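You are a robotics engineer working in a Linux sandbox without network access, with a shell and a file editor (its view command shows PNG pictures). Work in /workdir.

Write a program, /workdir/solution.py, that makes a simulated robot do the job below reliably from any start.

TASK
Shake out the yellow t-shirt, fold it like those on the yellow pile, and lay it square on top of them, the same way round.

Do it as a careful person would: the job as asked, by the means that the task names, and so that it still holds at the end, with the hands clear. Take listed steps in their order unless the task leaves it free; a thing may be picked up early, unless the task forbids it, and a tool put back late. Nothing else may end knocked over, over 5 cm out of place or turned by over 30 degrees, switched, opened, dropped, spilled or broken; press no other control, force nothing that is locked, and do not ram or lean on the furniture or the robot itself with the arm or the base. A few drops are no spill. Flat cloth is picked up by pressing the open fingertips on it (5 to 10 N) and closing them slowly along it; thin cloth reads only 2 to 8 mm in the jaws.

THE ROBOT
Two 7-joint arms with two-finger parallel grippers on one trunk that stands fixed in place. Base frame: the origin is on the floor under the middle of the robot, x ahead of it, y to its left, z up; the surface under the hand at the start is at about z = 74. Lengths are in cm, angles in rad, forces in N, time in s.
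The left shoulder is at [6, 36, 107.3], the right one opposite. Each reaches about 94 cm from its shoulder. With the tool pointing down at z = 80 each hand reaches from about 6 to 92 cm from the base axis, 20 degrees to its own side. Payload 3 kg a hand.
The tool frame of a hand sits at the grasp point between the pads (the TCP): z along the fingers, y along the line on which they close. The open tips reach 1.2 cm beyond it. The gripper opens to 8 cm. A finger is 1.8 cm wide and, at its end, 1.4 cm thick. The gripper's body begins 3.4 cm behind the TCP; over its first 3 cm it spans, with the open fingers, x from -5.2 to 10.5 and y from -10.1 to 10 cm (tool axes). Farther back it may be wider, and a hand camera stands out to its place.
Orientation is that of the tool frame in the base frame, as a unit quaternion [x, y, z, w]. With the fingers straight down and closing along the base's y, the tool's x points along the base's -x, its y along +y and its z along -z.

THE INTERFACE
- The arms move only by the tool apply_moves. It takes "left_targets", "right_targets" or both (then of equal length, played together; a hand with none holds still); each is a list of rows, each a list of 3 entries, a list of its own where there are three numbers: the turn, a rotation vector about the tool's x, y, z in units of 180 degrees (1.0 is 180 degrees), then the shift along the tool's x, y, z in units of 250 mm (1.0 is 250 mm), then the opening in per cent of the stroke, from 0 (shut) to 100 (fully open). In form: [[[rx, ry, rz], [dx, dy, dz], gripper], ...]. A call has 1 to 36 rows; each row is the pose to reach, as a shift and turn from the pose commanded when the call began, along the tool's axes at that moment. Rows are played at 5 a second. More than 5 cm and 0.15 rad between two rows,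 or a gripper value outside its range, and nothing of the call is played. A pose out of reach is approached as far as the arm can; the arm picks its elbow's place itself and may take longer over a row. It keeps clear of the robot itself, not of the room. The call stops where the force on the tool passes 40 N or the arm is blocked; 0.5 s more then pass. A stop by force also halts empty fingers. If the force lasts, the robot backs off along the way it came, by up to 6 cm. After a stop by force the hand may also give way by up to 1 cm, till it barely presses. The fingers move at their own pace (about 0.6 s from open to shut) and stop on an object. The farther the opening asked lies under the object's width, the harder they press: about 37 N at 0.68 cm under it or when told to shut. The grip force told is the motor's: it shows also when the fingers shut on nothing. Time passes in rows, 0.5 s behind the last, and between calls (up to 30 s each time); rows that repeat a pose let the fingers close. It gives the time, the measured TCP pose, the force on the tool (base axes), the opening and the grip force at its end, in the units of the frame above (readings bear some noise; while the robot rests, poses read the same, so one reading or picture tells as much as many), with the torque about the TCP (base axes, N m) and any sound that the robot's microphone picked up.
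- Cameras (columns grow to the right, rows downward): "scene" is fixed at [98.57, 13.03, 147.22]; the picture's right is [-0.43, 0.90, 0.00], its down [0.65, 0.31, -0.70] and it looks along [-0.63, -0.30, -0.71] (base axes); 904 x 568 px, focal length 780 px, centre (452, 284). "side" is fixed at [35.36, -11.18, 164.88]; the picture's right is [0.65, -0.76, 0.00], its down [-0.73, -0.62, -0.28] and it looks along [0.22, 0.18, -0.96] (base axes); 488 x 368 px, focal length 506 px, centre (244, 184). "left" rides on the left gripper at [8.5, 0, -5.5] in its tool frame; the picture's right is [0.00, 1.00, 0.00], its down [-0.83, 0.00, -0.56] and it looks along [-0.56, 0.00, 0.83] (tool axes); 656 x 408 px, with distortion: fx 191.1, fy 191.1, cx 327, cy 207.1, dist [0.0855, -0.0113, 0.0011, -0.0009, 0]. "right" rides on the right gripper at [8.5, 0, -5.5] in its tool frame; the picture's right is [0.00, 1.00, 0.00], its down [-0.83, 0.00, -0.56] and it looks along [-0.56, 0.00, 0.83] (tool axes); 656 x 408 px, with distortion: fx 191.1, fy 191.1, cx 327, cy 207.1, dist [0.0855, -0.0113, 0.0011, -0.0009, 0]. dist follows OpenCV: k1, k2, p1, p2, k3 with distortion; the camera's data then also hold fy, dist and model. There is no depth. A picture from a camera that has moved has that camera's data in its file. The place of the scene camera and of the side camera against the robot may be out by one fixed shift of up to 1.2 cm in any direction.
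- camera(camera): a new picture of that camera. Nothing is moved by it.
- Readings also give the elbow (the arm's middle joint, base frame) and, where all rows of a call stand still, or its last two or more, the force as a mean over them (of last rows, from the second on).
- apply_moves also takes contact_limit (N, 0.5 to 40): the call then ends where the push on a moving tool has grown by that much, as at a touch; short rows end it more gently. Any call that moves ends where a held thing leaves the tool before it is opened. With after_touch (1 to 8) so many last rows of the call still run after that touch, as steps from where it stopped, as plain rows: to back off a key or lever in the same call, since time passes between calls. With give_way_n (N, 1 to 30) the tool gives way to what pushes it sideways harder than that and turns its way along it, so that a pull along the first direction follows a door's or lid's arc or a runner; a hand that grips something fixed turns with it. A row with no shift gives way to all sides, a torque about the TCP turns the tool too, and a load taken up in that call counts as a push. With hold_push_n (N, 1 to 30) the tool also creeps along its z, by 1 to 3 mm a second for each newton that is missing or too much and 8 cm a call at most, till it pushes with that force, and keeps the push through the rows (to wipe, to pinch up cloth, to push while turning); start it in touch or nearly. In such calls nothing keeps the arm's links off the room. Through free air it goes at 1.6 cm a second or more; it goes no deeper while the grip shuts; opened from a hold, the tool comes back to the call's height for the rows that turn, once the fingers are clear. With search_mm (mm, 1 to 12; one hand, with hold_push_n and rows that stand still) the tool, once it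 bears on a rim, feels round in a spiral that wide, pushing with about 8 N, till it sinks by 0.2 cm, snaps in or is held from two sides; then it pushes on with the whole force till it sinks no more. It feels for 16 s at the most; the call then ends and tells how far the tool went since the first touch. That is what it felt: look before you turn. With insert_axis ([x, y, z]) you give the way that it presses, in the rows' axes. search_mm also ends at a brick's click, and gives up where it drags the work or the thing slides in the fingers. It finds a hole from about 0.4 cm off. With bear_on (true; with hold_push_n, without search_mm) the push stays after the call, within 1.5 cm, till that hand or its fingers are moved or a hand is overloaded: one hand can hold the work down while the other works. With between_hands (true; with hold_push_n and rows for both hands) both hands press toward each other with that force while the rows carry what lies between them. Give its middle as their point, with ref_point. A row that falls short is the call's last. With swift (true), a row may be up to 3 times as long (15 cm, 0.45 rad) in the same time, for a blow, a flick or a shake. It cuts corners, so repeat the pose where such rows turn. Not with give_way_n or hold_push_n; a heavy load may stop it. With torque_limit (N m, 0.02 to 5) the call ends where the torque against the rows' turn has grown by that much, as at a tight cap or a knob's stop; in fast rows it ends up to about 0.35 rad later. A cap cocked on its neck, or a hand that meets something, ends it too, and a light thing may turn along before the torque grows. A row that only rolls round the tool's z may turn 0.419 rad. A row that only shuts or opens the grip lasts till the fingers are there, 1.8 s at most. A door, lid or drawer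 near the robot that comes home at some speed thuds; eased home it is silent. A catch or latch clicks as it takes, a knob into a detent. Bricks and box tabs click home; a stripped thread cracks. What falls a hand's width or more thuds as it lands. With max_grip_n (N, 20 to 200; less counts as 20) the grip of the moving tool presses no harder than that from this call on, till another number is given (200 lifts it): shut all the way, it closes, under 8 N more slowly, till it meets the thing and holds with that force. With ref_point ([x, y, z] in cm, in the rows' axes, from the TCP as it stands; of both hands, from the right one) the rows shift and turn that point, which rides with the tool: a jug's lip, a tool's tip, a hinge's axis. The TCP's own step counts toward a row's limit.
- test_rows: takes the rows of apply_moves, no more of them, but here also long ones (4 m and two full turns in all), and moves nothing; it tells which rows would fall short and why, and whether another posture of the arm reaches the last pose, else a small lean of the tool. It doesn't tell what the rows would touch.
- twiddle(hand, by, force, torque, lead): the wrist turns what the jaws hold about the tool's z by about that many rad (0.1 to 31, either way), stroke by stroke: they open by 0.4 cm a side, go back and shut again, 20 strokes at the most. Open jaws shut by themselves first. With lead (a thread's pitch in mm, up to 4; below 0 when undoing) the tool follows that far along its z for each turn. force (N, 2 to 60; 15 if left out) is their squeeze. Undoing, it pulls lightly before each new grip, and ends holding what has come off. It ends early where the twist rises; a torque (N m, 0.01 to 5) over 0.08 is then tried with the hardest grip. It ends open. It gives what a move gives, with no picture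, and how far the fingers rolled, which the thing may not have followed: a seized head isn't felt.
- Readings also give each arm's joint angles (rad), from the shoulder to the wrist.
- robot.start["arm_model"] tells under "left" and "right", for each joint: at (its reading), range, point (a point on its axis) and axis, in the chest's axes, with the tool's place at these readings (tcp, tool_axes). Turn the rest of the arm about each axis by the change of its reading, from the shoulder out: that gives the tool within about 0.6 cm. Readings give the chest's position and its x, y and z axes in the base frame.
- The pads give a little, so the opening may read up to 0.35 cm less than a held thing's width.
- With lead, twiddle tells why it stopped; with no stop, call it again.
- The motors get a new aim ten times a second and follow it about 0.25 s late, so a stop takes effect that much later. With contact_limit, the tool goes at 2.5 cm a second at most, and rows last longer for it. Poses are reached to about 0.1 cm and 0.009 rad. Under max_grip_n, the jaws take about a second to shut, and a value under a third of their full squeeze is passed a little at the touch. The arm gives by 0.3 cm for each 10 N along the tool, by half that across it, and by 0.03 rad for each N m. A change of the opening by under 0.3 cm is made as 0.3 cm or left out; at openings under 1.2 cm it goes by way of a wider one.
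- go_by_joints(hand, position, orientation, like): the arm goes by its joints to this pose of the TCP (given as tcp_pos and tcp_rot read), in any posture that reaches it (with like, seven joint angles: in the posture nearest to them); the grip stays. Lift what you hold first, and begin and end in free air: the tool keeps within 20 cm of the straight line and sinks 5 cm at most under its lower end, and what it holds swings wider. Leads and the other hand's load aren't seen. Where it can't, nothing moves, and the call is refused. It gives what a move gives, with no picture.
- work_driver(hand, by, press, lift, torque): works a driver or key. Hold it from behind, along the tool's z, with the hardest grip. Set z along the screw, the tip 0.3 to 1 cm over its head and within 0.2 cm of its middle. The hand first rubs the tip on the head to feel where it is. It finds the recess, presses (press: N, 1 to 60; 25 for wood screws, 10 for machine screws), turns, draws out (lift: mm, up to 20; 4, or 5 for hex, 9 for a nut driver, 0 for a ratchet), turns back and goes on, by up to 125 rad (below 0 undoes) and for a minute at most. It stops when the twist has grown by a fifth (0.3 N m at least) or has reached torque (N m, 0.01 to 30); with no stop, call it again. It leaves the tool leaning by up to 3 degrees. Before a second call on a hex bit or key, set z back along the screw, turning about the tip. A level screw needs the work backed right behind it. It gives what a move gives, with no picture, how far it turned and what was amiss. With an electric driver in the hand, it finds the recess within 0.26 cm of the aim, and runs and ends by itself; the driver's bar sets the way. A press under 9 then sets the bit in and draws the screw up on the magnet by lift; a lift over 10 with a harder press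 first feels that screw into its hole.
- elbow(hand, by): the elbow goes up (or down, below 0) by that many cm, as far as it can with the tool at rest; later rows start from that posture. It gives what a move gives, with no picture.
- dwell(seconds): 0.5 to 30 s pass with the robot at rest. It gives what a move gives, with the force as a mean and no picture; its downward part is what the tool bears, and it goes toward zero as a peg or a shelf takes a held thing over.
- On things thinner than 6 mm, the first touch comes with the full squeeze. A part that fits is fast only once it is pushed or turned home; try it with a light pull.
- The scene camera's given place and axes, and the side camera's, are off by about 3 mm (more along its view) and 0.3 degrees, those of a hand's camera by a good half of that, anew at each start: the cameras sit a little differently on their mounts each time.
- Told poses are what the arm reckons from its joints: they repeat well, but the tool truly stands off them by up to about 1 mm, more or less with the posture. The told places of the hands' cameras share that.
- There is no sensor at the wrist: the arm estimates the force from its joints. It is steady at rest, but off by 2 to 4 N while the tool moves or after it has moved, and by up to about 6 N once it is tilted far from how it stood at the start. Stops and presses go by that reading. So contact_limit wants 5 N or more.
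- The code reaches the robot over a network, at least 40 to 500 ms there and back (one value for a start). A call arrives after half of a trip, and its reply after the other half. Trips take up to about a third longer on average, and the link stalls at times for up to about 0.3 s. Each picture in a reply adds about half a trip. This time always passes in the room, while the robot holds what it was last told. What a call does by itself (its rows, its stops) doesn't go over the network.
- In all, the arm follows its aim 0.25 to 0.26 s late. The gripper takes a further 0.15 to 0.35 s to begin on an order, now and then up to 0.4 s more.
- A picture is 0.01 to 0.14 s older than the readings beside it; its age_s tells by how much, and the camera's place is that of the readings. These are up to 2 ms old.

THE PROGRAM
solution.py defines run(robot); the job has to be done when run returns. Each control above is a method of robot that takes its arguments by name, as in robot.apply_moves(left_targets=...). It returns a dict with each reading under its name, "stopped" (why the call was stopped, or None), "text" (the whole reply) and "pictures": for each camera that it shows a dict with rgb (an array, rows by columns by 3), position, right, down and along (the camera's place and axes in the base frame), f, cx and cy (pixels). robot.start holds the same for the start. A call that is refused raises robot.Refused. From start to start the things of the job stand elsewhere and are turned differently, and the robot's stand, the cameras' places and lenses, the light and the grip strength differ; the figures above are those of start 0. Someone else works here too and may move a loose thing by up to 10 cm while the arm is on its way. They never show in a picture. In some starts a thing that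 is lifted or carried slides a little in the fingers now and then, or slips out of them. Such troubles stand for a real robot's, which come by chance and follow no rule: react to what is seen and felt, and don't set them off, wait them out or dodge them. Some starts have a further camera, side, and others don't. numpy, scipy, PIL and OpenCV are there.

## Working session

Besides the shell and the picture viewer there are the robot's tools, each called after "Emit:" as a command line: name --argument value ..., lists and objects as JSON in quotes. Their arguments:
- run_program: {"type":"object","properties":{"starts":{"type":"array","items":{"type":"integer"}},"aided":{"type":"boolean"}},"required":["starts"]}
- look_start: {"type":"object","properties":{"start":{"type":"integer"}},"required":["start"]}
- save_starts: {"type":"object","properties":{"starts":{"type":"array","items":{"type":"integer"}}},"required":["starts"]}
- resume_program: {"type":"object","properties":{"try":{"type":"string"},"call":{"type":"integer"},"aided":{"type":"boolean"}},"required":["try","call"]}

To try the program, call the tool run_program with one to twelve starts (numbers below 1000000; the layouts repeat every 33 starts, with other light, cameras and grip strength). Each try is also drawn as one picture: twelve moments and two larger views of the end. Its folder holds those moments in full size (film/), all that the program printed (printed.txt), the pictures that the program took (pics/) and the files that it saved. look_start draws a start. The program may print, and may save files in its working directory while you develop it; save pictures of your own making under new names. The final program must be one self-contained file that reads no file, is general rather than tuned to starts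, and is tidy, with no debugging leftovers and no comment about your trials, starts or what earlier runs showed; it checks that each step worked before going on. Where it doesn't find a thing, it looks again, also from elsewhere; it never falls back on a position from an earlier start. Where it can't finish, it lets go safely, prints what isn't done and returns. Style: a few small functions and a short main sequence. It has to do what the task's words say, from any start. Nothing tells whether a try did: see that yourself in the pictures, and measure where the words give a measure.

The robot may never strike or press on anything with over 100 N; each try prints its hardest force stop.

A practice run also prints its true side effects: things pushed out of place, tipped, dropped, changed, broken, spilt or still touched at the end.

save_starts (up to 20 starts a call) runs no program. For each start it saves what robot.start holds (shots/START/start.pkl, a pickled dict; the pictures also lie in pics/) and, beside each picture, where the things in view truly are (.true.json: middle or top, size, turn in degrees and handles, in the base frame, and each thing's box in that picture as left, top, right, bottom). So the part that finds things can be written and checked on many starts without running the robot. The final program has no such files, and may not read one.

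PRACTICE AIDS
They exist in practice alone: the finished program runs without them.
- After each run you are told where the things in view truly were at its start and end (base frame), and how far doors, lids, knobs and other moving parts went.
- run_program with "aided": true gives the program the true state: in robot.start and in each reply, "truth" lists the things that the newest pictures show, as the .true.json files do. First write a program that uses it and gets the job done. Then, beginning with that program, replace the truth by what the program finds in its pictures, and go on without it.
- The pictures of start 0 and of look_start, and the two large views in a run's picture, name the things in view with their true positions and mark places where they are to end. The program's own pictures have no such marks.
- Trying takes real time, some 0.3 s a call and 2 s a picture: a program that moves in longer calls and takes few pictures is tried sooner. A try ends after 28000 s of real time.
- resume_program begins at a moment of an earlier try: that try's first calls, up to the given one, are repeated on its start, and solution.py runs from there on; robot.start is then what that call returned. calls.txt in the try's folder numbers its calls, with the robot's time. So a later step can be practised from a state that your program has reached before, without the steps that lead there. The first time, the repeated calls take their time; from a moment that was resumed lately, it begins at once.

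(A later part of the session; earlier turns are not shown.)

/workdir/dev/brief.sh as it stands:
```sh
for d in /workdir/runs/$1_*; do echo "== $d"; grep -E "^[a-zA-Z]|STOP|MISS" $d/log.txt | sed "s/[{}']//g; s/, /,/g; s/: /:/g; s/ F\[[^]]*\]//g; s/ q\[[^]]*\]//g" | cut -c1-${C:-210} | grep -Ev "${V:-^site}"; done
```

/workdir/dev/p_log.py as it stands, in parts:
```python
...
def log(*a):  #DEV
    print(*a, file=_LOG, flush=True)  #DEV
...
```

```bash
cd /workdir; for s in 106 103; do echo == $s; grep -E '^(tail|fit|next|SETBACK|line)' runs/035_start$s/log.txt | sed "s/[' ]//g; s/:(/(/g" | cut -c1-150; done
```

```text
== 106
tail[49.0,35.2][-0.3,-1.0]length48.1
tail[61.0,26.9][0.4,-0.9]length55.3
fit[16.2,13.4]43.6{coll(0.0,0.0),shou(0.0,0.0),slee(0.0,0.5),cuff(0.0,0.6),armp(0.0,0.0),side(0.0,0.1),hem(0.8,1.0)}[14.3,45.1]
nexttip[59.8,32.7]
tail[49.1,45.5][-0.4,-0.9]length40.4
tail[47.7,37.0][-0.2,-1.0]length46.9
tail[53.7,29.5][-0.1,-1.0]length52.4
fit[18.7,15.3]48.8{coll(0.0,0.0),shou(0.0,0.0),slee(0.0,0.0),cuff(0.0,0.0),armp(0.0,0.3),side(0.0,1.0),hem(0.6,1.0)}[10.3,42.5]
nexttip[60.5,38.2]
tail[50.1,28.2][-0.1,-1.0]length53.3
fit[80.4,22.3]177.3{coll(0.0,0.0),shou(0.0,0.0),slee(0.0,0.0),cuff(0.0,0.0),armp(0.0,0.0),side(0.5,0.1),hem(1.0,1.0)}[-30.3,42.9]
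nexttip[58.1,35.5]
tail[45.8,31.0][-0.1,-1.0]length51.5
fit[19.9,37.7]-12.4{coll(0.0,0.0),shou(0.0,0.0),slee(0.0,0.0),cuff(0.0,0.3),armp(0.0,0.3),side(0.8,0.9),hem(1.0,0.9)}[19.7,15.2]
nexttip[66.6,43.0]
tail[47.5,25.0][0.0,-1.0]length55.8
fit[57.9,13.9]138.2{coll(1.0,1.0),shou(1.0,1.0),slee(0.4,1.0),cuff(0.0,1.0),armp(0.0,0.8),side(0.0,0.6),hem(0.0,0.0)}[-18.0,41.4]
fit[43.8,2.8]87.0{coll(1.0,0.8),shou(0.1,1.0),slee(0.0,1.0),cuff(0.0,0.9),armp(0.0,0.8),side(0.0,0.6),hem(0.0,0.0)}0.00.0
line[-10.6,1.4][-10.6,44.6]FalseFalse
fit[44.1,4.6]84.8{coll(1.0,1.0),shou(0.3,1.0),slee(0.0,1.0),cuff(0.0,0.9),armp(0.0,1.0),side(0.0,1.0),hem(0.7,1.0)}33.019.0
line[-10.6,1.1][-10.6,46.7]TrueTrue
SETBACKtheshirtdoesnotliesquareonthepile
tail[52.0,36.7][-0.3,-1.0]length47.1
tail[51.2,45.1][-0.4,-0.9]length40.7
tail[51.0,39.0][-0.1,-1.0]length45.3
tail[58.3,29.2][-0.2,-1.0]length53.2
fit[56.3,40.9]-146.4{coll(1.0,1.0),shou(1.0,1.0),slee(1.0,0.3),cuff(0.9,0.0),armp(1.0,0.0),side(0.3,0.0),hem(0.0,0.0)}[-21.0,6.8]
nexttip[39.5,5.0]
tail[43.8,30.1][-0.4,-0.9]length52.6
fit[13.6,51.6]-27.8{coll(0.0,0.0),shou(0.0,0.0),slee(0.0,0.0),cuff(0.0,0.0),armp(0.0,0.0),side(0.8,0.0),hem(1.0,1.0)}[14.2,21.2]
nexttip[59.8,43.9]
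tail[49.1,44.4][-0.3,-1.0]length41.3
tail[48.3,37.7][-0.0,-1.0]length46.3
tail[62.1,34.2][0.1,-1.0]length50.4
SETBACKtheshirtdidnotcomeopen
tail[53.6,38.1][-0.4,-0.9]length46.0
tail[47.8,33.7][-0.3,-1.0]length49.3
tail[60.7,41.2][0.2,-1.0]length45.1
tail[43.1,28.1][-0.3,-0.9]length54.0
fit[61.2,15.0]142.0{coll(1.0,1.0),shou(1.0,1.0),slee(1.0,1.0),cuff(0.6,1.0),armp(0.5,1.0),side(0.0,0.7),hem(0.0,0.0)}[-17.8,42.0]
fit[42.9,2.9]87.5{coll(0.0,0.0),shou(0.0,0.1),slee(0.0,1.0),cuff(0.0,0.9),armp(0.0,0.8),side(0.0,1.0),hem(0.6,0.9)}0.00.0
line[-10.6,3.1][-10.6,46.2]FalseFalse
fit[44.7,4.8]91.1{coll(1.0,1.0),shou(0.3,1.0),slee(0.0,1.0),cuff(0.0,0.9),armp(0.0,1.0),side(0.0,0.2),hem(0.3,0.3)}48.033.0
line[-10.6,1.1][-10.6,44.0]TrueFalse
fit[43.7,3.5]95.1{coll(0.2,0.1),shou(0.0,1.0),slee(0.0,1.0),cuff(0.0,0.6),armp(0.0,0.5),side(0.0,0.7),hem(0.1,0.8)}0.00.0
line[-10.6,1.3][-10.6,46.6]FalseTrue
fit[42.4,4.5]92.9{coll(1.0,1.0),shou(0.1,1.0),slee(0.0,1.0),cuff(0.0,0.9),armp(0.0,1.0),side(0.0,0.3),hem(0.2,0.5)}23.00.0
line[-10.6,1.1][-10.6,45.1]TrueFalse
fit[43.9,3.6]96.7{coll(0.0,0.8),shou(0.0,1.0),slee(0.0,0.8),cuff(0.0,0.0),armp(0.0,0.0),side(0.0,1.0),hem(0.1,1.0)}0.00.0
line[-10.6,0.9][-10.6,46.6]FalseTrue
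fit[44.1,5.1]95.9{coll(1.0,1.0),shou(0.3,1.0),slee(0.0,0.8),cuff(0.0,0.8),armp(0.0,0.7),side(0.0,0.4),hem(0.2,0.5)}33.018.0
line[-10.6,1.1][-10.6,44.7]TrueFalse
SETBACKtheshirtdidnotliesmooth
tail[54.6,31.1][-0.4,-0.9]length51.3
fit[25.7,9.5]61.3{coll(0.0,0.0),shou(0.0,0.5),slee(0.0,0.4),cuff(0.0,0.1),armp(0.0,0.0),side(0.0,0.8),hem(0.5,1.0)}[9.5,45.0]
nexttip[60.5,40.7]
tail[43.1,30.0][-0.0,-1.0]length52.7
fit[23.9,10.1]59.7{coll(0.0,0.0),shou(0.0,0.2),slee(0.0,0.0),cuff(0.0,0.8),armp(0.0,0.2),side(0.0,0.9),hem(0.3,1.0)}[9.2,45.8]
nexttip[59.3,40.3]
tail[42.8,31.3][-0.4,-0.9]length51.7
fit[82.0,23.9]-178.7{coll(0.0,0.0),shou(0.0,0.0),slee(0.0,0.0),cuff(0.0,0.0),armp(0.0,0.0),side(0.4,0.1),hem(1.0,1.0)}[-30.8,42.3]
nexttip[62.6,34.9]
tail[49.1,29.2][0.2,-1.0]length52.6
fit[23.2,33.9]-3.9{coll(0.0,0.0),shou(0.0,0.0),slee(0.0,0.0),cuff(0.0,0.3),armp(0.2,0.5),side(1.0,1.0),hem(1.0,1.0)}[21.3,14.4]
nexttip[68.3,35.9]
tail[52.5,30.9][0.3,-1.0]length51.3
fit[48.8,13.3]116.8{coll(1.0,1.0),shou(1.0,1.0),slee(0.2,1.0),cuff(0.0,0.9),armp(0.0,1.0),side(0.0,0.8),hem(0.0,0.0)}[-9.3,40.3]
fit[43.3,6.3]96.2{coll(1.0,0.4),shou(0.3,0.9),slee(0.0,1.0),cuff(0.0,0.7),armp(0.0,0.7),side(0.0,0.0),hem(0.1,0.0)}0.00.0
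SETBACKtheshirtdoesnotlieopen
tail[53.5,32.0][-0.0,-1.0]length50.5
fit[50.3,12.3]113.8{coll(1.0,1.0),shou(1.0,1.0),slee(0.0,1.0),cuff(0.0,1.0),armp(0.0,0.8),side(0.0,0.7),hem(0.0,0.0)}[-6.1,41.9]
nexttip[68.8,31.9]
tail[44.5,32.3][-0.4,-0.9]length50.7
SETBACKstoppedinrow18(righthand):theheldthingleftthetool;thecommandedposeisnowthemeasuredone
tail[56.5,51.9][-0.3,-1.0]length36.5
tail[55.2,42.0][-0.1,-1.0]length43.3
tail[53.5,40.1][-0.4,-0.9]length44.5
tail[56.5,43.7][0.3,-1.0]length42.3
tail[50.4,33.3][-0.5,-0.9]length49.5
tail[53.9,38.7][-0.1,-1.0]length45.5
tail[53.7,36.4][0.3,-1.0]length47.2
tail[45.6,35.5][-0.5,-0.9]length48.3
SETBACKtheshirtdidnotcomeopen
== 103
tail[51.0,28.4][-0.2,-1.0]length48.9
tail[61.5,26.5][0.1,-1.0]length51.7
fit[23.7,3.4]53.8{coll(0.0,0.0),shou(0.0,0.1),slee(0.0,0.3),cuff(0.0,0.7),armp(0.0,0.2),side(0.0,0.9),hem(0.8,1.0)}[14.1,45.1]
nexttip[62.3,29.4]
tail[42.6,23.9][-0.5,-0.8]length53.1
fit[81.4,17.1]-179.5{coll(0.0,0.0),shou(0.0,0.0),slee(0.0,0.0),cuff(0.0,0.0),armp(0.0,0.0),side(0.6,0.1),hem(1.0,1.0)}[-32.0,42.2]
nexttip[57.3,33.2]
tail[43.5,21.6][-0.4,-0.9]length54.6
fit[23.8,6.0]54.4{coll(0.0,0.0),shou(0.0,0.4),slee(0.0,1.0),cuff(0.0,0.9),armp(0.0,0.8),side(0.0,0.7),hem(0.6,0.8)}[12.8,44.0]
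nexttip[60.8,34.0]
tail[46.8,23.2][-0.0,-1.0]length53.0
fit[26.4,5.4]62.7{coll(0.0,0.0),shou(0.0,0.5),slee(0.0,1.0),cuff(0.0,0.9),armp(0.0,0.8),side(0.0,1.0),hem(0.3,1.0)}[8.7,44.3]
nexttip[60.8,37.0]
tail[45.5,23.6][-0.4,-0.9]length52.9
fit[26.5,5.3]62.1{coll(0.0,0.0),shou(0.0,0.5),slee(0.0,1.0),cuff(0.0,1.0),armp(0.0,0.8),side(0.0,0.8),hem(0.3,0.9)}[9.3,44.2]
nexttip[59.3,37.6]
tail[40.9,25.5][-0.1,-1.0]length52.3
fit[53.9,9.9]137.5{coll(1.0,0.9),shou(1.0,0.9),slee(0.5,0.5),cuff(0.0,0.0),armp(0.0,0.0),side(0.0,0.5),hem(0.0,0.0)}[-18.3,37.0]
fit[40.6,-0.2]84.9{coll(0.5,1.0),shou(0.0,0.9),slee(0.0,0.7),cuff(0.0,0.1),armp(0.0,0.0),side(0.0,0.8),hem(0.5,1.0)}0.00.0
line[-10.6,1.6][-10.6,45.9]FalseTrue
fit[40.6,-0.6]84.2{coll(0.5,0.5),shou(0.0,0.6),slee(0.0,0.8),cuff(0.0,0.0),armp(0.0,0.3),side(0.0,1.0),hem(0.5,1.0)}0.00.0
line[-10.6,2.1][-10.6,46.3]TrueFalse
fit[43.1,-1.4]88.2{coll(0.8,1.0),shou(0.0,1.0),slee(0.0,0.7),cuff(0.0,0.1),armp(0.0,0.0),side(0.0,0.9),hem(0.5,1.0)}0.00.0
line[-10.6,0.9][-10.6,46.3]FalseTrue
fit[39.0,-0.4]82.1{coll(0.2,1.0),shou(0.0,1.0),slee(0.0,0.8),cuff(0.0,0.8),armp(0.0,0.8),side(0.0,1.0),hem(0.5,1.0)}0.00.0
line[-10.6,1.5][-10.6,46.9]TrueTrue
SETBACKthesidesarenotfoldedneatly
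tail[60.3,28.5][-0.0,-1.0]length50.0
tail[47.0,32.1][0.4,-0.9]length46.4
tail[44.1,23.4][-0.6,-0.8]length53.2
fit[20.2,7.8]52.6{coll(0.0,0.0),shou(0.0,0.1),slee(0.0,0.9),cuff(0.0,0.9),armp(0.0,0.0),side(0.0,0.2),hem(0.3,1.0)}[10.1,44.0]
nexttip[60.3,33.5]
tail[46.2,25.2][0.2,-1.0]length51.6
fit[38.5,47.4]-104.2{coll(0.5,0.0),shou(1.0,0.0),slee(0.9,0.0),cuff(0.8,0.0),armp(0.2,0.0),side(0.7,0.0),hem(0.3,0.0)}[0.3,-0.8]
nexttip[58.0,30.2]
tail[49.4,24.5][0.1,-1.0]length51.9
fit[80.1,19.4]173.9{coll(0.0,0.0),shou(0.0,0.0),slee(0.0,0.0),cuff(0.0,0.0),armp(0.0,0.0),side(0.5,0.3),hem(0.9,1.0)}[-24.3,44.0]
nexttip[59.3,35.6]
tail[46.1,24.0][-0.0,-1.0]length52.5
fit[19.8,45.8]-40.9{coll(0.0,0.0),shou(0.0,0.0),slee(0.0,0.0),cuff(0.0,0.0),armp(0.0,0.0),side(0.8,0.1),hem(0.5,0.8)}[14.6,12.7]
nexttip[60.3,31.4]
tail[45.0,23.2][-0.0,-1.0]length53.2
fit[19.4,44.9]-40.8{coll(0.0,0.0),shou(0.0,0.0),slee(0.0,0.0),cuff(0.0,0.0),armp(0.0,0.0),side(0.7,0.2),hem(0.7,0.8)}[15.8,12.3]
nexttip[60.0,24.3]
tail[43.7,26.7][0.0,-1.0]length50.8
fit[50.1,-4.6]86.5{coll(0.0,0.0),shou(0.0,0.0),slee(0.0,0.0),cuff(0.0,0.0),armp(0.0,0.0),side(1.0,1.0),hem(0.8,1.0)}[14.3,51.5]
nexttip[68.9,38.1]
SETBACKtheshirtdidnotcomeopen
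tail[51.6,20.7][0.1,-1.0]length54.7
fit[54.6,41.7]-133.3{coll(0.8,0.0),shou(1.0,0.0),slee(1.0,0.0),cuff(0.9,0.0),armp(0.8,0.0),side(0.9,0.0),hem(0.0,0.0)}[-16.5,5.2]
nexttip[37.4,-1.0]
tail[44.1,19.2][-0.6,-0.8]length56.4
fit[55.0,7.8]135.7{coll(1.0,1.0),shou(1.0,1.0),slee(0.0,1.0),cuff(0.0,1.0),armp(0.0,0.8),side(0.0,0.6),hem(0.0,0.0)}[-18.5,40.4]
fit[43.8,-1.6]86.1{coll(0.9,1.0),shou(0.0,1.0),slee(0.0,1.0),cuff(0.0,1.0),armp(0.0,1.0),side(0.0,1.0),hem(0.6,1.0)}0.00.0
line[-10.6,1.5][-10.6,46.0]FalseTrue
fit[43.8,-0.8]88.6{coll(1.0,1.0),shou(0.3,1.0),slee(0.0,1.0),cuff(0.0,0.9),armp(0.0,1.0),side(0.0,1.0),hem(0.5,1.0)}10.02.0
line[-10.6,1.2][-10.6,46.4]TrueTrue
SETBACKthesidesarenotfoldedneatly
tail[57.8,23.0][-0.2,-1.0]length53.5
fit[27.1,7.8]62.8{coll(0.0,0.0),shou(0.0,0.3),slee(0.0,1.0),cuff(0.0,1.0),armp(0.0,0.5),side(0.0,0.6),hem(0.0,0.9)}[8.3,42.2]
nexttip[61.0,41.5]
tail[48.8,25.0][-0.2,-1.0]length51.6
fit[18.2,6.7]52.6{coll(0.0,0.0),shou(0.0,0.0),slee(0.0,0.2),cuff(0.0,0.7),armp(0.0,0.7),side(0.0,1.0),hem(0.3,1.0)}[8.6,45.5]
nexttip[57.5,32.6]
tail[42.6,21.4][-0.5,-0.8]length54.9
fit[82.2,13.0]175.2{coll(0.0,0.0),shou(0.0,0.0),slee(0.0,0.0),cuff(0.0,0.0),armp(0.0,0.0),side(0.5,0.1),hem(1.0,1.0)}[-32.5,46.1]
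nexttip[60.8,29.3]
tail[46.9,38.8][-0.5,-0.9]length41.5
tail[47.0,25.4][0.3,-1.0]length51.4
fit[48.4,44.4]-123.0{coll(1.0,0.9),shou(1.0,0.0),slee(1.0,0.0),cuff(0.7,0.0),armp(0.0,0.0),side(0.3,0.0),hem(0.1,0.0)}[-9.9,2.1]
nexttip[62.6,21.4]
tail[51.8,20.0][-0.0,-1.0]length55.3
fit[57.7,39.2]-136.7{coll(1.0,1.0),shou(1.0,1.0),slee(1.0,0.3),cuff(1.0,0.0),armp(0.8,0.0),side(0.9,0.0),hem(0.0,0.0)}[-20.2,6.7]
nexttip[38.1,-3.6]
tail[47.3,18.3][-0.4,-0.9]length56.6
fit[59.2,9.0]142.2{coll(1.0,1.0),shou(1.0,1.0),slee(0.8,1.0),cuff(0.0,1.0),armp(0.0,0.8),side(0.0,0.6),hem(0.0,0.0)}[-19.5,40.7]
fit[44.7,-3.0]89.3{coll(1.0,1.0),shou(0.2,1.0),slee(0.0,1.0),cuff(0.0,0.9),armp(0.0,0.8),side(0.0,1.0),hem(0.7,1.0)}0.00.0
line[-10.6,1.3][-10.6,46.5]FalseTrue
fit[43.9,-1.0]87.5{coll(1.0,1.0),shou(0.3,1.0),slee(0.0,1.0),cuff(0.0,0.9),armp(0.0,0.8),side(0.0,1.0),hem(0.5,1.0)}24.025.0
line[-10.6,1.2][-10.6,46.3]TrueTrue
```

```bash
cd /workdir; cat > /tmp/t20.py <<'E'
import sys,re,glob,ast,numpy as np
for d in sorted(glob.glob('/workdir/runs/025_*')+glob.glob('/workdir/runs/03[125]_*')):
    L=open(d+'/log.txt').read().split('\n'); out=[]; yaw=None; k=0; ax=None
    sy=[l for l in L if l.startswith('site')][0].split()[2]
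    for i,l in enumerate(L):
        m=re.search(r'hold_push_n l:(\[[^\]]*\]) y([-\d.]+) L([-\d.,]+)',l)
        if m and ' r:' not in l: yaw=m[2]; pos=m[1]; lean=m[3]
        m=re.match(r'tail (\[.*?\]) (\[.*?\]) length ([\d.]+)',l)
        if m:
            k+=1
            if k==2:
                nxt=[x for x in L[i+1:] if re.match('tail|fit|SETB',x)][0]
                res=nxt.split()[3] if nxt.startswith('fit') else '-'
                print(d[14:],sy,'axis',ax,'pinch',pos,'yaw',yaw,'lean',lean,'tail',m[1],m[3],'fit',res)
            ax=m[2]
E
python3 /tmp/t20.py | sort -k10,10 -t' ' | awk '{print}' | cut -c1-170
```

```text
025_start0 -43.4] axis [-0.2, -1.0] pinch [46.2, 4.1, 75.5] yaw -1.81 lean 0.00,-0.00 tail [46.0, -8.6] 58.2 fit 136.6
025_start10 -43.6] axis [-0.7, -0.8] pinch [45.6, 4.8, 75.6] yaw 0.86 lean 0.00,0.01 tail [49.2, -0.3] 51.8 fit 63.7
025_start12 -28.5] axis [-0.2, -1.0] pinch [48.1, 17.6, 75.5] yaw -1.74 lean -0.01,-0.00 tail [44.4, 7.7] 57.2 fit 139.6
025_start15 -38.4] axis [-0.4, -0.9] pinch [44.0, 8.6, 75.4] yaw -1.99 lean 0.00,0.01 tail [48.5, -3.6] 58.2 fit 136.7
025_start17 -33.5] axis [-0.2, -1.0] pinch [58.1, 14.3, 75.4] yaw -1.79 lean 0.00,0.00 tail [58.8, 2.2] 57.5 fit 136.6
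025_start19 -48.6] axis [-0.4, -0.9] pinch [45.4, -1.4, 75.5] yaw -2.00 lean 0.00,0.01 tail [49.0, -13.0] 57.7 fit 136.4
025_start24 -23.4] axis [0.0, -1.0] pinch [53.2, 24.5, 75.5] yaw -1.53 lean 0.01,0.00 tail [37.7, 15.1] 56.5 fit 135.6
025_start25 -43.6] axis [-0.3, -0.9] pinch [47.4, 3.5, 75.5] yaw -1.92 lean -0.00,-0.00 tail [43.5, -6.5] 56.9 fit 136.7
025_start29 -38.5] axis [-0.1, -1.0] pinch [47.1, 10.0, 75.5] yaw -1.65 lean 0.00,0.00 tail [37.6, 6.6] 51.7 fit -177.2
025_start3 -48.5] axis [-0.1, -1.0] pinch [48.8, -1.4, 75.5] yaw -1.72 lean -0.00,-0.00 tail [49.9, -13.6] 58.2 fit 135.3
025_start4 -18.6] axis [-0.4, -0.9] pinch [47.4, 29.4, 75.5] yaw 1.20 lean -0.00,-0.00 tail [50.2, 20.0] 55.4 fit 51.8
025_start7 -13.8] axis [-0.1, -1.0] pinch [47.8, 33.8, 75.4] yaw 1.44 lean -0.01,0.00 tail [54.1, 26.7] 54.3 fit 51.4
031_start33 -43.5] axis [-0.2, -1.0] pinch [47.7, 3.7, 75.4] yaw -1.79 lean -0.01,0.01 tail [44.3, -7.0] 57.1 fit 136.9
031_start36 -48.6] axis [-0.3, -1.0] pinch [45.8, -1.8, 75.5] yaw -1.86 lean -0.00,0.00 tail [47.7, -13.5] 58.0 fit 135.9
031_start37 -18.3] axis [0.0, -1.0] pinch [48.0, 31.8, 75.5] yaw -1.56 lean -0.00,-0.00 tail [39.6, 33.9] 46.2 fit -
031_start40 -13.5] axis [-0.2, -1.0] pinch [47.4, 34.0, 75.5] yaw 1.34 lean -0.00,0.01 tail [50.5, 24.2] 56.1 fit 53.3
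031_start43 -43.3] axis [-0.1, -1.0] pinch [47.8, 2.6, 75.4] yaw -1.70 lean 0.00,0.00 tail [48.3, -7.3] 57.3 fit 134.7
031_start45 -28.6] axis [-0.3, -1.0] pinch [47.6, 19.4, 75.4] yaw -1.85 lean -0.01,0.01 tail [47.7, 5.8] 58.5 fit 136.9
031_start48 -38.5] axis [-0.3, -0.9] pinch [48.4, 8.2, 75.4] yaw -1.90 lean -0.00,0.00 tail [48.1, -2.6] 57.4 fit 138.5
031_start50 -33.4] axis [-0.3, -1.0] pinch [57.8, 14.2, 75.4] yaw -1.86 lean 0.00,0.01 tail [57.6, 1.5] 58.2 fit 134.7
031_start52 -48.1] axis [-0.3, -1.0] pinch [46.8, -0.5, 75.5] yaw -1.84 lean 0.00,0.00 tail [47.9, -12.8] 57.8 fit 137.3
031_start57 -23.5] axis [0.1, -1.0] pinch [50.2, 22.6, 75.4] yaw -1.52 lean -0.01,0.00 tail [38.1, 14.5] 56.8 fit 133.7
031_start58 -43.5] axis [-0.3, -1.0] pinch [48.4, 4.0, 75.5] yaw -1.85 lean -0.00,0.00 tail [45.8, 0.5] 51.5 fit -
031_start62 -38.1] axis [-0.5, -0.9] pinch [44.7, 8.4, 75.5] yaw -2.03 lean 0.01,0.00 tail [50.7, 0.2] 55.6 fit 137.9
032_start38 -28.7] axis [-0.2, -1.0] pinch [50.8, 17.9, 75.5] yaw -1.78 lean 0.00,0.01 tail [48.2, 7.5] 57.2 fit 139.3
032_start46 -28.5] axis [-0.1, -1.0] pinch [52.2, 18.2, 75.5] yaw -1.66 lean -0.00,-0.00 tail [50.3, 6.4] 58.2 fit 136.8
032_start49 -18.4] axis [-0.1, -1.0] pinch [50.7, 28.8, 75.4] yaw -1.67 lean 0.00,-0.00 tail [44.1, 23.5] 53.4 fit 139.0
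032_start53 -48.4] axis [-0.5, -0.9] pinch [46.7, -0.2, 75.5] yaw -2.05 lean 0.01,0.00 tail [42.3, -9.1] 55.6 fit 139.8
032_start59 -38.4] axis [-0.0, -1.0] pinch [52.1, 11.2, 75.4] yaw -1.59 lean -0.00,-0.00 tail [39.5, 10.5] 49.7 fit -
032_start60 -38.4] axis [-0.2, -1.0] pinch [50.5, 8.1, 75.5] yaw -1.79 lean -0.00,0.00 tail [52.1, -5.3] 59.5 fit 137.9
032_start69 -48.5] axis [-0.4, -0.9] pinch [52.4, -1.6, 75.5] yaw -2.01 lean 0.00,0.00 tail [57.3, -14.2] 58.8 fit 136.7
032_start70 -18.3] axis [-0.1, -1.0] pinch [51.7, 29.2, 75.5] yaw -1.63 lean 0.00,0.01 tail [44.4, 25.2] 52.2 fit -
032_start73 -13.5] axis [-0.2, -1.0] pinch [49.6, 33.6, 75.5] yaw 1.42 lean 0.00,0.01 tail [59.0, 25.5] 55.7 fit 177.9
032_start81 -38.6] axis [-0.2, -1.0] pinch [51.5, 8.9, 75.5] yaw -1.82 lean -0.01,0.00 tail [48.2, -3.8] 58.3 fit 136.8
032_start83 -33.4] axis [-0.3, -0.9] pinch [63.7, 14.9, 75.6] yaw 1.25 lean -0.01,0.00 tail [73.6, 7.0] 54.5 fit 51.8
032_start91 -43.2] axis [-0.5, -0.8] pinch [54.1, 4.9, 75.4] yaw 1.01 lean 0.00,0.00 tail [62.3, -6.0] 56.6 fit 54.5
035_start102 -48.5] axis [-0.3, -0.9] pinch [50.9, -0.8, 75.5] yaw -1.91 lean 0.00,-0.00 tail [51.4, -13.0] 57.7 fit 138.8
035_start103 -18.7] axis [-0.2, -1.0] pinch [50.9, 28.4, 75.4] yaw 1.33 lean -0.01,0.00 tail [61.5, 26.5] 51.7 fit 53.8
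035_start106 -13.1] axis [-0.3, -1.0] pinch [49.0, 35.2, 75.5] yaw 1.30 lean -0.01,0.00 tail [61.0, 26.9] 55.3 fit 43.6
035_start109 -43.3] axis [-0.3, -1.0] pinch [49.3, 4.9, 75.5] yaw -1.83 lean 0.00,0.00 tail [46.3, -8.3] 58.3 fit 138.9
035_start111 -28.4] axis [-0.1, -1.0] pinch [51.5, 19.3, 75.5] yaw -1.69 lean -0.00,0.00 tail [47.4, 7.9] 57.2 fit 138.2
035_start114 -38.8] axis [-0.2, -1.0] pinch [52.0, 9.3, 75.4] yaw -1.73 lean -0.01,0.00 tail [45.0, 0.1] 55.7 fit 140.5
035_start116 -33.5] axis [-0.3, -0.9] pinch [64.2, 13.2, 75.5] yaw -1.90 lean -0.00,0.00 tail [59.5, 2.7] 57.6 fit 137.2
035_start118 -48.7] axis [-0.3, -1.0] pinch [49.8, -1.6, 75.5] yaw -1.84 lean -0.00,-0.00 tail [50.2, -13.6] 58.0 fit 138.7
035_start122 -23.2] axis [0.1, -1.0] pinch [54.6, 23.0, 75.5] yaw -1.45 lean 0.00,0.00 tail [51.2, 13.5] 56.7 fit 136.4
035_start123 -23.4] axis [-0.1, -1.0] pinch [55.8, 25.4, 75.6] yaw -1.64 lean -0.01,-0.00 tail [41.7, 21.2] 52.1 fit 140.9
035_start124 -43.4] axis [-0.1, -1.0] pinch [56.6, 4.3, 75.5] yaw -1.69 lean -0.00,0.01 tail [50.8, -6.3] 56.9 fit 140.5
035_start132 -43.4] axis [-0.3, -0.9] pinch [48.4, 4.4, 75.4] yaw -1.90 lean -0.00,0.00 tail [51.0, -8.4] 58.1 fit 136.5
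```

```bash
cd /workdir; cat > /tmp/t21.py <<'E'
import sys,re,glob,ast,numpy as np
rows=[]
for d in sorted(glob.glob('/workdir/runs/025_*')+glob.glob('/workdir/runs/03[1245]_*')):
    L=open(d+'/log.txt').read().split('\n'); yaw=None; k=0; src='heap'; own=None; hand=None
    for i,l in enumerate(L):
        m=re.search(r' l:(\[[^\]]*\])',l)
        if m: hand=np.array(ast.literal_eval(m[1]))
        m=re.search(r'own (\[\[.*?\]\]) neck (\[.*?\])',l)
        if m: own=np.array(ast.literal_eval(m[1])+[ast.literal_eval(m[2])])
        m=re.search(r'hold_push_n l:(\[[^\]]*\]) y([-\d.]+) L([-\d.,]+)',l)
        if m and ' r:' not in l: yaw=float(m[2]); pos=ast.literal_eval(m[1])
        if l.startswith('SETBACK'): src='reheap'
        if l.startswith('next tip'):
            p=ast.literal_eval(l[9:]); src='far' if p[0]>hand[0]+9 else 'right'
        m=re.match(r'tail (\[.*?\]) (\[.*?\]) length ([\d.]+)',l)
        if m:
            k+=1
            nxt=([x for x in L[i+1:] if re.match('tail|fit|SETB|END',x)]+[''])[0]
            res=nxt.split()[3] if nxt.startswith('fit') else '-'
            lab=''
            if own is not None:
                t=np.r_[ast.literal_eval(m[1]),74.3]; N=['H1','H2','S1','S2','N']
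                a=np.linalg.norm(own-hand,axis=1); b=np.linalg.norm(own-t,axis=1)
                f=lambda v:' '.join(f'{N[i]}:{v[i]:.0f}' for i in np.argsort(v)[:2])
                lab=f'held {f(a):12s} tail {f(b):12s}'
            rows.append((src if k!=2 else 'second',-yaw,f"{d[14:]:13s} k{k:<2d} {lab} x{ast.literal_eval(m[1])[0]-hand[0]:+3.0f} len {m[3]} fit {res}"))
            src='tail'
for r in sorted(rows):
    if r[0] in sys.argv[1:]: print(f'{r[0]:6s} turn {r[1]:+.2f}',r[2])
E
python3 /tmp/t21.py tail | cut -c1-120
```

```text
tail   turn -1.56 025_start12   k4  held H2:1 H1:28   tail N:2 S2:8     x +6 len 56.0 fit 47.7
tail   turn -1.56 034_start46   k3  held N:8 S1:20    tail H1:3 H2:6    x +6 len 36.3 fit -
tail   turn -1.55 035_start106  k16  x+11 len 50.4 fit -
tail   turn -1.50 035_start106  k34  x +3 len 47.2 fit -
tail   turn -1.48 035_start106  k30  x +2 len 44.5 fit -
tail   turn -1.46 035_start106  k12  x +7 len 53.2 fit -146.4
tail   turn -1.44 035_start122  k11  x +9 len 45.9 fit -
tail   turn -1.43 025_start24   k6  held H1:15 H2:16  tail N:4 S1:4     x +4 len 45.4 fit -
tail   turn -1.39 032_start73   k6  held S2:6 N:10    tail H2:3 S1:7    x +6 len 47.9 fit -
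tail   turn -1.36 035_start106  k5   x +3 len 52.4 fit 48.8
tail   turn -1.35 035_start122  k14  x -1 len 52.6 fit -140.6
tail   turn -1.33 031_start40   k7  held S1:1 N:26    tail H1:2 S2:10   x -1 len 54.7 fit -141.6
tail   turn -1.33 032_start73   k4  held S2:5 N:10    tail H2:2 H1:5    x +4 len 45.3 fit -
tail   turn -1.32 035_start123  k5   x +0 len 53.3 fit 129.9
tail   turn -1.31 035_start106  k10  x +0 len 40.7 fit -
tail   turn -1.31 035_start122  k6   x +9 len 51.4 fit -9.2
tail   turn -1.30 032_start73   k11 held H1:2 S2:28   tail S1:2 N:10    x +4 len 54.0 fit 140.1
tail   turn -1.30 035_start106  k19  x+10 len 45.1 fit -
tail   turn -1.30 035_start106  k29  x +4 len 43.3 fit -
tail   turn -1.29 035_start106  k15  x -3 len 46.3 fit -
tail   turn -1.28 032_start73   k10 held S1:2 N:25    tail H1:3 S2:8    x +0 len 51.6 fit -
tail   turn -1.25 031_start37   k3  held S2:2 N:25    tail S1:2 H2:5    x +5 len 52.2 fit -
tail   turn -1.24 032_start73   k7  held H2:3 H1:25   tail S2:3 N:10    x -1 len 51.1 fit -
tail   turn -1.23 035_start122  k10  x +6 len 45.1 fit -
tail   turn -1.22 032_start70   k7  held H1:6 S2:20   tail S1:2 N:4     x +5 len 39.1 fit -
tail   turn -1.21 032_start70   k5  held S2:1 N:24    tail S1:2 H2:10   x +5 len 51.8 fit -
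tail   turn -1.20 035_start111  k5   x +6 len 55.8 fit 135.5
tail   turn -1.20 035_start122  k13  x +6 len 49.2 fit -
tail   turn -1.18 035_start106  k11  x +0 len 45.3 fit -
tail   turn -1.17 032_start73   k5  held H2:3 H1:24   tail N:3 S2:7     x -2 len 49.9 fit -
tail   turn -1.17 035_start106  k31  x +6 len 42.3 fit -
tail   turn -1.17 035_start122  k4   x +7 len 41.1 fit -
tail   turn -1.15 035_start114  k7   x -0 len 39.3 fit -
tail   turn -1.14 035_start106  k18  x -3 len 49.3 fit -
tail   turn -1.11 032_start73   k8  held S2:2 N:16    tail H2:4 S1:14   x +9 len 47.9 fit -
tail   turn -1.11 035_start106  k4   x -3 len 46.9 fit -
tail   turn -1.10 035_start103  k22  x -4 len 51.4 fit -123.0
tail   turn -1.09 034_start46   k11 held S1:6 N:26    tail S2:3 H1:6    x -2 len 48.4 fit -
tail   turn -1.09 035_start106  k33  x +3 len 45.5 fit -
tail   turn -1.05 031_start58   k8  held H2:18 H1:18  tail S1:4 N:5     x +0 len 50.3 fit -
tail   turn -1.00 031_start40   k6  held S2:2 N:23    tail S1:2 H2:6    x +4 len 52.5 fit -
tail   turn -1.00 034_start46   k6  held N:4 S1:5     tail H1:3 H2:6    x +5 len 40.4 fit -
tail   turn -0.99 031_start37   k11 held S1:2 N:24    tail H1:3 S2:11   x +5 len 56.4 fit -140.2
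tail   turn -0.99 032_start83   k6  held H2:1 H1:29   tail S2:7 N:9     x +8 len 52.0 fit -
tail   turn -0.94 032_start81   k9  held N:1 S1:22    tail H1:4 H2:8    x -3 len 47.3 fit -
tail   turn -0.93 032_start81   k10 held H1:7 H2:10   tail N:2 S2:4     x +1 len 49.4 fit -
tail   turn -0.92 025_start17   k4  held H2:21 S1:24  tail S2:2 H1:5    x +0 len 28.5 fit -
tail   turn +1.09 032_start70   k4  held H2:3 H1:29   tail S2:1 N:15    x-10 len 52.2 fit -
tail   turn +1.14 031_start37   k6  held S1:3 N:22    tail H1:2 S2:3    x -8 len 52.8 fit -
tail   turn +1.21 035_start103  k10  x -7 len 53.2 fit 52.6
tail   turn +1.24 032_start83   k8  held H2:3 H1:28   tail S2:2 N:13    x -4 len 58.4 fit 137.9
tail   turn +1.26 032_start59   k5  held S2:2 N:25    tail H2:3 S1:3    x -2 len 52.8 fit -
tail   turn +1.29 035_start106  k32  x -1 len 49.5 fit -
tail   turn +1.29 035_start106  k35  x -5 len 48.3 fit -
tail   turn +1.31 035_start114  k10  x -5 len 55.5 fit 179.6
tail   turn +1.32 032_start83   k4  held S1:2 N:26    tail H1:2 S2:11   x -2 len 54.2 fit -132.8
tail   turn +1.34 031_start37   k8  held S1:3 N:25    tail S2:3 H1:7    x-10 len 50.1 fit -
tail   turn +1.34 035_start122  k12  x-10 len 47.6 fit -
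tail   turn +1.36 032_start91   k4  held N:4 S1:4     tail H1:2 H2:14   x-11 len 45.5 fit -
tail   turn +1.37 025_start3    k7  held H2:2 H1:19   tail N:4 S2:17    x -8 len 50.7 fit -179.9
tail   turn +1.38 025_start24   k4  held H1:10 H2:17  tail N:1 S2:5     x -2 len 45.5 fit -
tail   turn +1.38 035_start122  k9   x -4 len 42.7 fit -
tail   turn +1.39 031_start40   k4  held H2:1 H1:28   tail S2:1 N:11    x +0 len 54.6 fit 141.3
tail   turn +1.39 032_start91   k6  held S1:4 N:4     tail H1:2 H2:18   x -7 len 50.9 fit -
tail   turn +1.40 031_start52   k4  held S1:2 N:26    tail H1:2 S2:10   x +2 len 53.0 fit -136.7
tail   turn +1.41 032_start59   k7  held S2:3 N:27    tail H2:2 S1:4    x -3 len 52.5 fit -
tail   turn +1.41 032_start70   k10 held H1:3 H2:30   tail S1:3 N:12    x +1 len 54.5 fit 134.2
tail   turn +1.41 034_start46   k10 held S2:3 N:25    tail H2:1 S1:5    x -1 len 51.7 fit -
tail   turn +1.41 035_start122  k5   x -3 len 45.7 fit -
tail   turn +1.42 032_start59   k6  held S1:2 H2:4    tail S2:2 H1:22   x -6 len 48.3 fit -
tail   turn +1.42 035_start106  k20  x -8 len 54.0 fit 142.0
tail   turn +1.43 031_start48   k8  held H1:8 H2:17   tail N:6 S1:8     x -3 len 53.5 fit -179.9
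tail   turn +1.44 031_start58   k14 held H2:5 S1:28   tail S2:2 N:6     x -6 len 49.7 fit -
tail   turn +1.44 032_start70   k6  held S1:2 N:26    tail H1:4 S2:10   x -1 len 51.0 fit -
tail   turn +1.45 025_start24   k8  held H1:3 H2:28   tail S1:3 N:12    x +0 len 56.0 fit 137.3
tail   turn +1.46 025_start24   k5  held N:0 S2:4     tail H2:3 H1:8    x -6 len 44.5 fit -
tail   turn +1.47 031_start48   k11 held S1:1 N:5     tail H1:7 H2:10   x -6 len 48.6 fit -
tail   turn +1.47 034_start46   k9  held H2:3 H1:26   tail S2:2 N:12    x -6 len 52.0 fit -
tail   turn +1.48 025_start12   k6  held H2:2 H1:28   tail S2:2 N:15    x -2 len 55.3 fit 139.2
tail   turn +1.51 031_start37   k10 held S2:3 N:25    tail S1:2 H2:8    x -6 len 48.7 fit -
tail   turn +1.52 034_start46   k5  held H1:3 H2:27   tail N:6 S1:7     x -9 len 51.9 fit -
tail   turn +1.53 031_start58   k10 held H1:8 H2:24   tail S1:7 N:9     x -6 len 54.5 fit -
tail   turn +1.53 032_start70   k8  held S1:3 N:13    tail H1:3 H2:10   x -7 len 50.6 fit -
tail   turn +1.54 032_start70   k3  held S2:0 N:25    tail H2:3 S1:15   x +6 len 50.8 fit -
tail   turn +1.55 031_start37   k4  held S1:2 N:25    tail H1:3 S2:13   x +2 len 54.6 fit -141.9
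tail   turn +1.55 031_start58   k13 held S2:2 N:22    tail H2:3 S1:3    x -5 len 50.7 fit -
tail   turn +1.57 031_start58   k3  held N:5 S2:21    tail H2:3 H1:6    x -6 len 51.1 fit -
tail   turn +1.57 035_start103  k9   x -4 len 46.4 fit -
tail   turn +1.58 025_start24   k7  held S1:3 N:5     tail H1:3 H2:14   x -1 len 45.8 fit -
tail   turn +1.58 034_start46   k8  held N:4 S2:13    tail H2:2 H1:8    x -2 len 47.8 fit -
tail   turn +1.59 032_start91   k7  held H1:3 S2:28   tail S1:3 N:9     x +2 len 53.1 fit 139.4
tail   turn +1.60 031_start37   k5  held H1:2 H2:28   tail S1:4 N:6     x -0 len 52.2 fit -
tail   turn +1.60 035_start123  k4   x -7 len 46.9 fit -
tail   turn +1.61 025_start4    k4  held H2:2 H1:28   tail S2:2 N:9     x -3 len 56.4 fit 140.8
tail   turn +1.61 031_start48   k4  held S2:6 N:11    tail H2:2 H1:12   x -5 len 49.9 fit -
tail   turn +1.61 032_start83   k7  held N:8 S2:10    tail H2:3 H1:15   x +0 len 49.7 fit -
tail   turn +1.63 025_start10   k4  held H2:1 H1:27   tail N:5 S2:6     x -3 len 54.3 fit 135.1
tail   turn +1.63 034_start46   k7  held H2:4 H1:11   tail N:2 S1:6     x -1 len 49.1 fit -
tail   turn +1.63 035_start114  k6   x -5 len 35.4 fit -
tail   turn +1.64 035_start114  k4   x -9 len 51.5 fit -48.5
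tail   turn +1.67 035_start114  k8   x -5 len 49.9 fit -
tail   turn +1.68 031_start43   k4  held N:8 S2:12    tail H2:2 H1:7    x -7 len 49.6 fit -
tail   turn +1.69 031_start40   k8  held H1:2 H2:31   tail S1:1 N:11    x -8 len 55.3 fit 144.2
tail   turn +1.70 025_start3    k6  held N:6 S2:19    tail H2:2 H1:6    x -3 len 45.7 fit -
tail   turn +1.71 031_start52   k5  held H1:2 H2:28   tail S1:5 N:5     x -7 len 53.9 fit 134.8
tail   turn +1.72 031_start48   k5  held H2:3 H1:28   tail S2:2 N:13    x +0 len 57.9 fit 135.9
tail   turn +1.73 031_start58   k15 held S2:3 N:5     tail H1:6 S1:16   x -8 len 37.5 fit -
tail   turn +1.75 031_start37   k7  held S2:2 H1:3    tail S1:2 H2:25   x-10 len 49.8 fit -
tail   turn +1.79 025_start19   k4  held N:3 S2:15    tail H2:1 H1:13   x -6 len 52.1 fit -54.9
tail   turn +1.79 035_start111  k4   x -6 len 48.7 fit -
tail   turn +1.81 031_start43   k7  held H2:1 H1:28   tail N:5 S2:13    x-12 len 53.3 fit -91.8
tail   turn +1.83 025_start29   k3  held S2:1 N:25    tail H2:2 S1:11   x +5 len 56.1 fit -134.9
tail   turn +1.84 031_start43   k9  held H2:2 H1:28   tail S2:5 N:13    x -7 len 55.8 fit 134.3
tail   turn +1.84 032_start81   k4  held N:8 S1:20    tail H1:3 H2:8    x -5 len 53.7 fit -59.2
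tail   turn +1.85 031_start48   k7  held N:2 S2:25    tail H1:8 H2:10   x +0 len 51.5 fit -
tail   turn +1.86 032_start59   k4  held H2:5 H1:22   tail S2:2 N:10    x -2 len 49.6 fit -
tail   turn +1.89 032_start59   k8  held H2:2 H1:29   tail S2:2 N:12    x -6 len 58.0 fit 136.7
tail   turn +1.92 025_start7    k6  held H2:1 H1:28   tail S2:3 N:8     x -1 len 56.2 fit 140.4
tail   turn +1.92 031_start58   k4  held H2:5 H1:24   tail N:2 S2:9     x -7 len 52.7 fit -
tail   turn +1.93 031_start48   k12 held H1:7 H2:26   tail N:3 S1:4     x +1 len 55.2 fit 176.1
tail   turn +1.96 031_start48   k10 held H1:12 H2:16  tail N:4 S1:4     x -4 len 52.4 fit -
tail   turn +1.97 031_start37   k12 held H1:2 H2:29   tail S1:3 N:13    x-10 len 56.6 fit 140.1
tail   turn +1.97 031_start43   k5  held H2:1 H1:28   tail N:4 S2:12    x -2 len 54.9 fit 56.0
tail   turn +1.97 032_start81   k11 held N:9 S2:19    tail H2:4 H1:10   x -3 len 54.3 fit -112.0
tail   turn +1.98 025_start29   k4  held H2:2 H1:29   tail S2:2 S1:18   x-13 len 56.6 fit 142.5
tail   turn +1.99 031_start58   k9  held S1:1 N:9     tail H1:6 H2:12   x -4 len 46.0 fit -
tail   turn +2.01 025_start7    k3  held N:8 S2:10    tail H2:2 H1:22   x -8 len 54.2 fit 32.3
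tail   turn +2.03 035_start114  k9   x -1 len 49.3 fit -
tail   turn +2.07 025_start3    k5  held H2:4 H1:17   tail N:7 S2:7     x +3 len 49.9 fit -
tail   turn +2.07 031_start43   k8  held N:2 S2:14    tail H2:2 H1:13   x -4 len 51.0 fit -
tail   turn +2.09 032_start91   k5  held H1:3 H2:27   tail S1:3 N:6     x -4 len 50.8 fit -
tail   turn +2.11 025_start7    k4  held H2:3 H1:28   tail N:10 S2:11   x +3 len 53.2 fit -29.0
tail   turn +2.11 031_start58   k12 held S1:2 H2:2    tail S2:2 N:22    x -6 len 52.2 fit -
tail   turn +2.14 025_start12   k5  held S2:4 N:6     tail H2:2 H1:24   x -5 len 52.9 fit -46.3
tail   turn +2.14 031_start40   k3  held N:7 S2:13    tail H2:2 H1:13   x -4 len 53.8 fit 33.0
tail   turn +2.17 025_start3    k4  held N:8 S2:18    tail H2:5 H1:13   x -4 len 52.9 fit 31.8
tail   turn +2.18 031_start48   k9  held N:4 S1:14    tail H1:5 H2:13   x -3 len 49.2 fit -
tail   turn +2.21 031_start58   k5  held N:1 S2:26    tail H2:2 H1:7    x -4 len 54.1 fit -87.9
tail   turn +2.22 025_start3    k8  held S2:8 N:16    tail H2:0 S1:11   x +1 len 51.1 fit -140.2
tail   turn +2.22 031_start48   k13 held N:2 S1:3     tail H1:3 H2:8    x -6 len 50.8 fit -
tail   turn +2.23 031_start58   k6  held H1:15 H2:20  tail N:1 S1:9     x +3 len 54.5 fit -
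tail   turn +2.30 025_start19   k5  held H2:1 H1:28   tail N:7 S2:9     x -2 len 53.4 fit 130.7
tail   turn +2.31 025_start4    k3  held S2:10 N:10   tail H2:2 S1:22   x -1 len 54.3 fit -50.1
tail   turn +2.32 025_start7    k5  held S2:10 N:11   tail H2:2 H1:21   x -6 len 53.5 fit -48.7
tail   turn +2.35 031_start43   k6  held N:3 S2:12    tail H2:2 H1:13   x -2 len 51.9 fit -
tail   turn +2.38 025_start10   k3  held N:2 S2:20    tail H2:2 H1:11   x +1 len 52.9 fit 20.5
```

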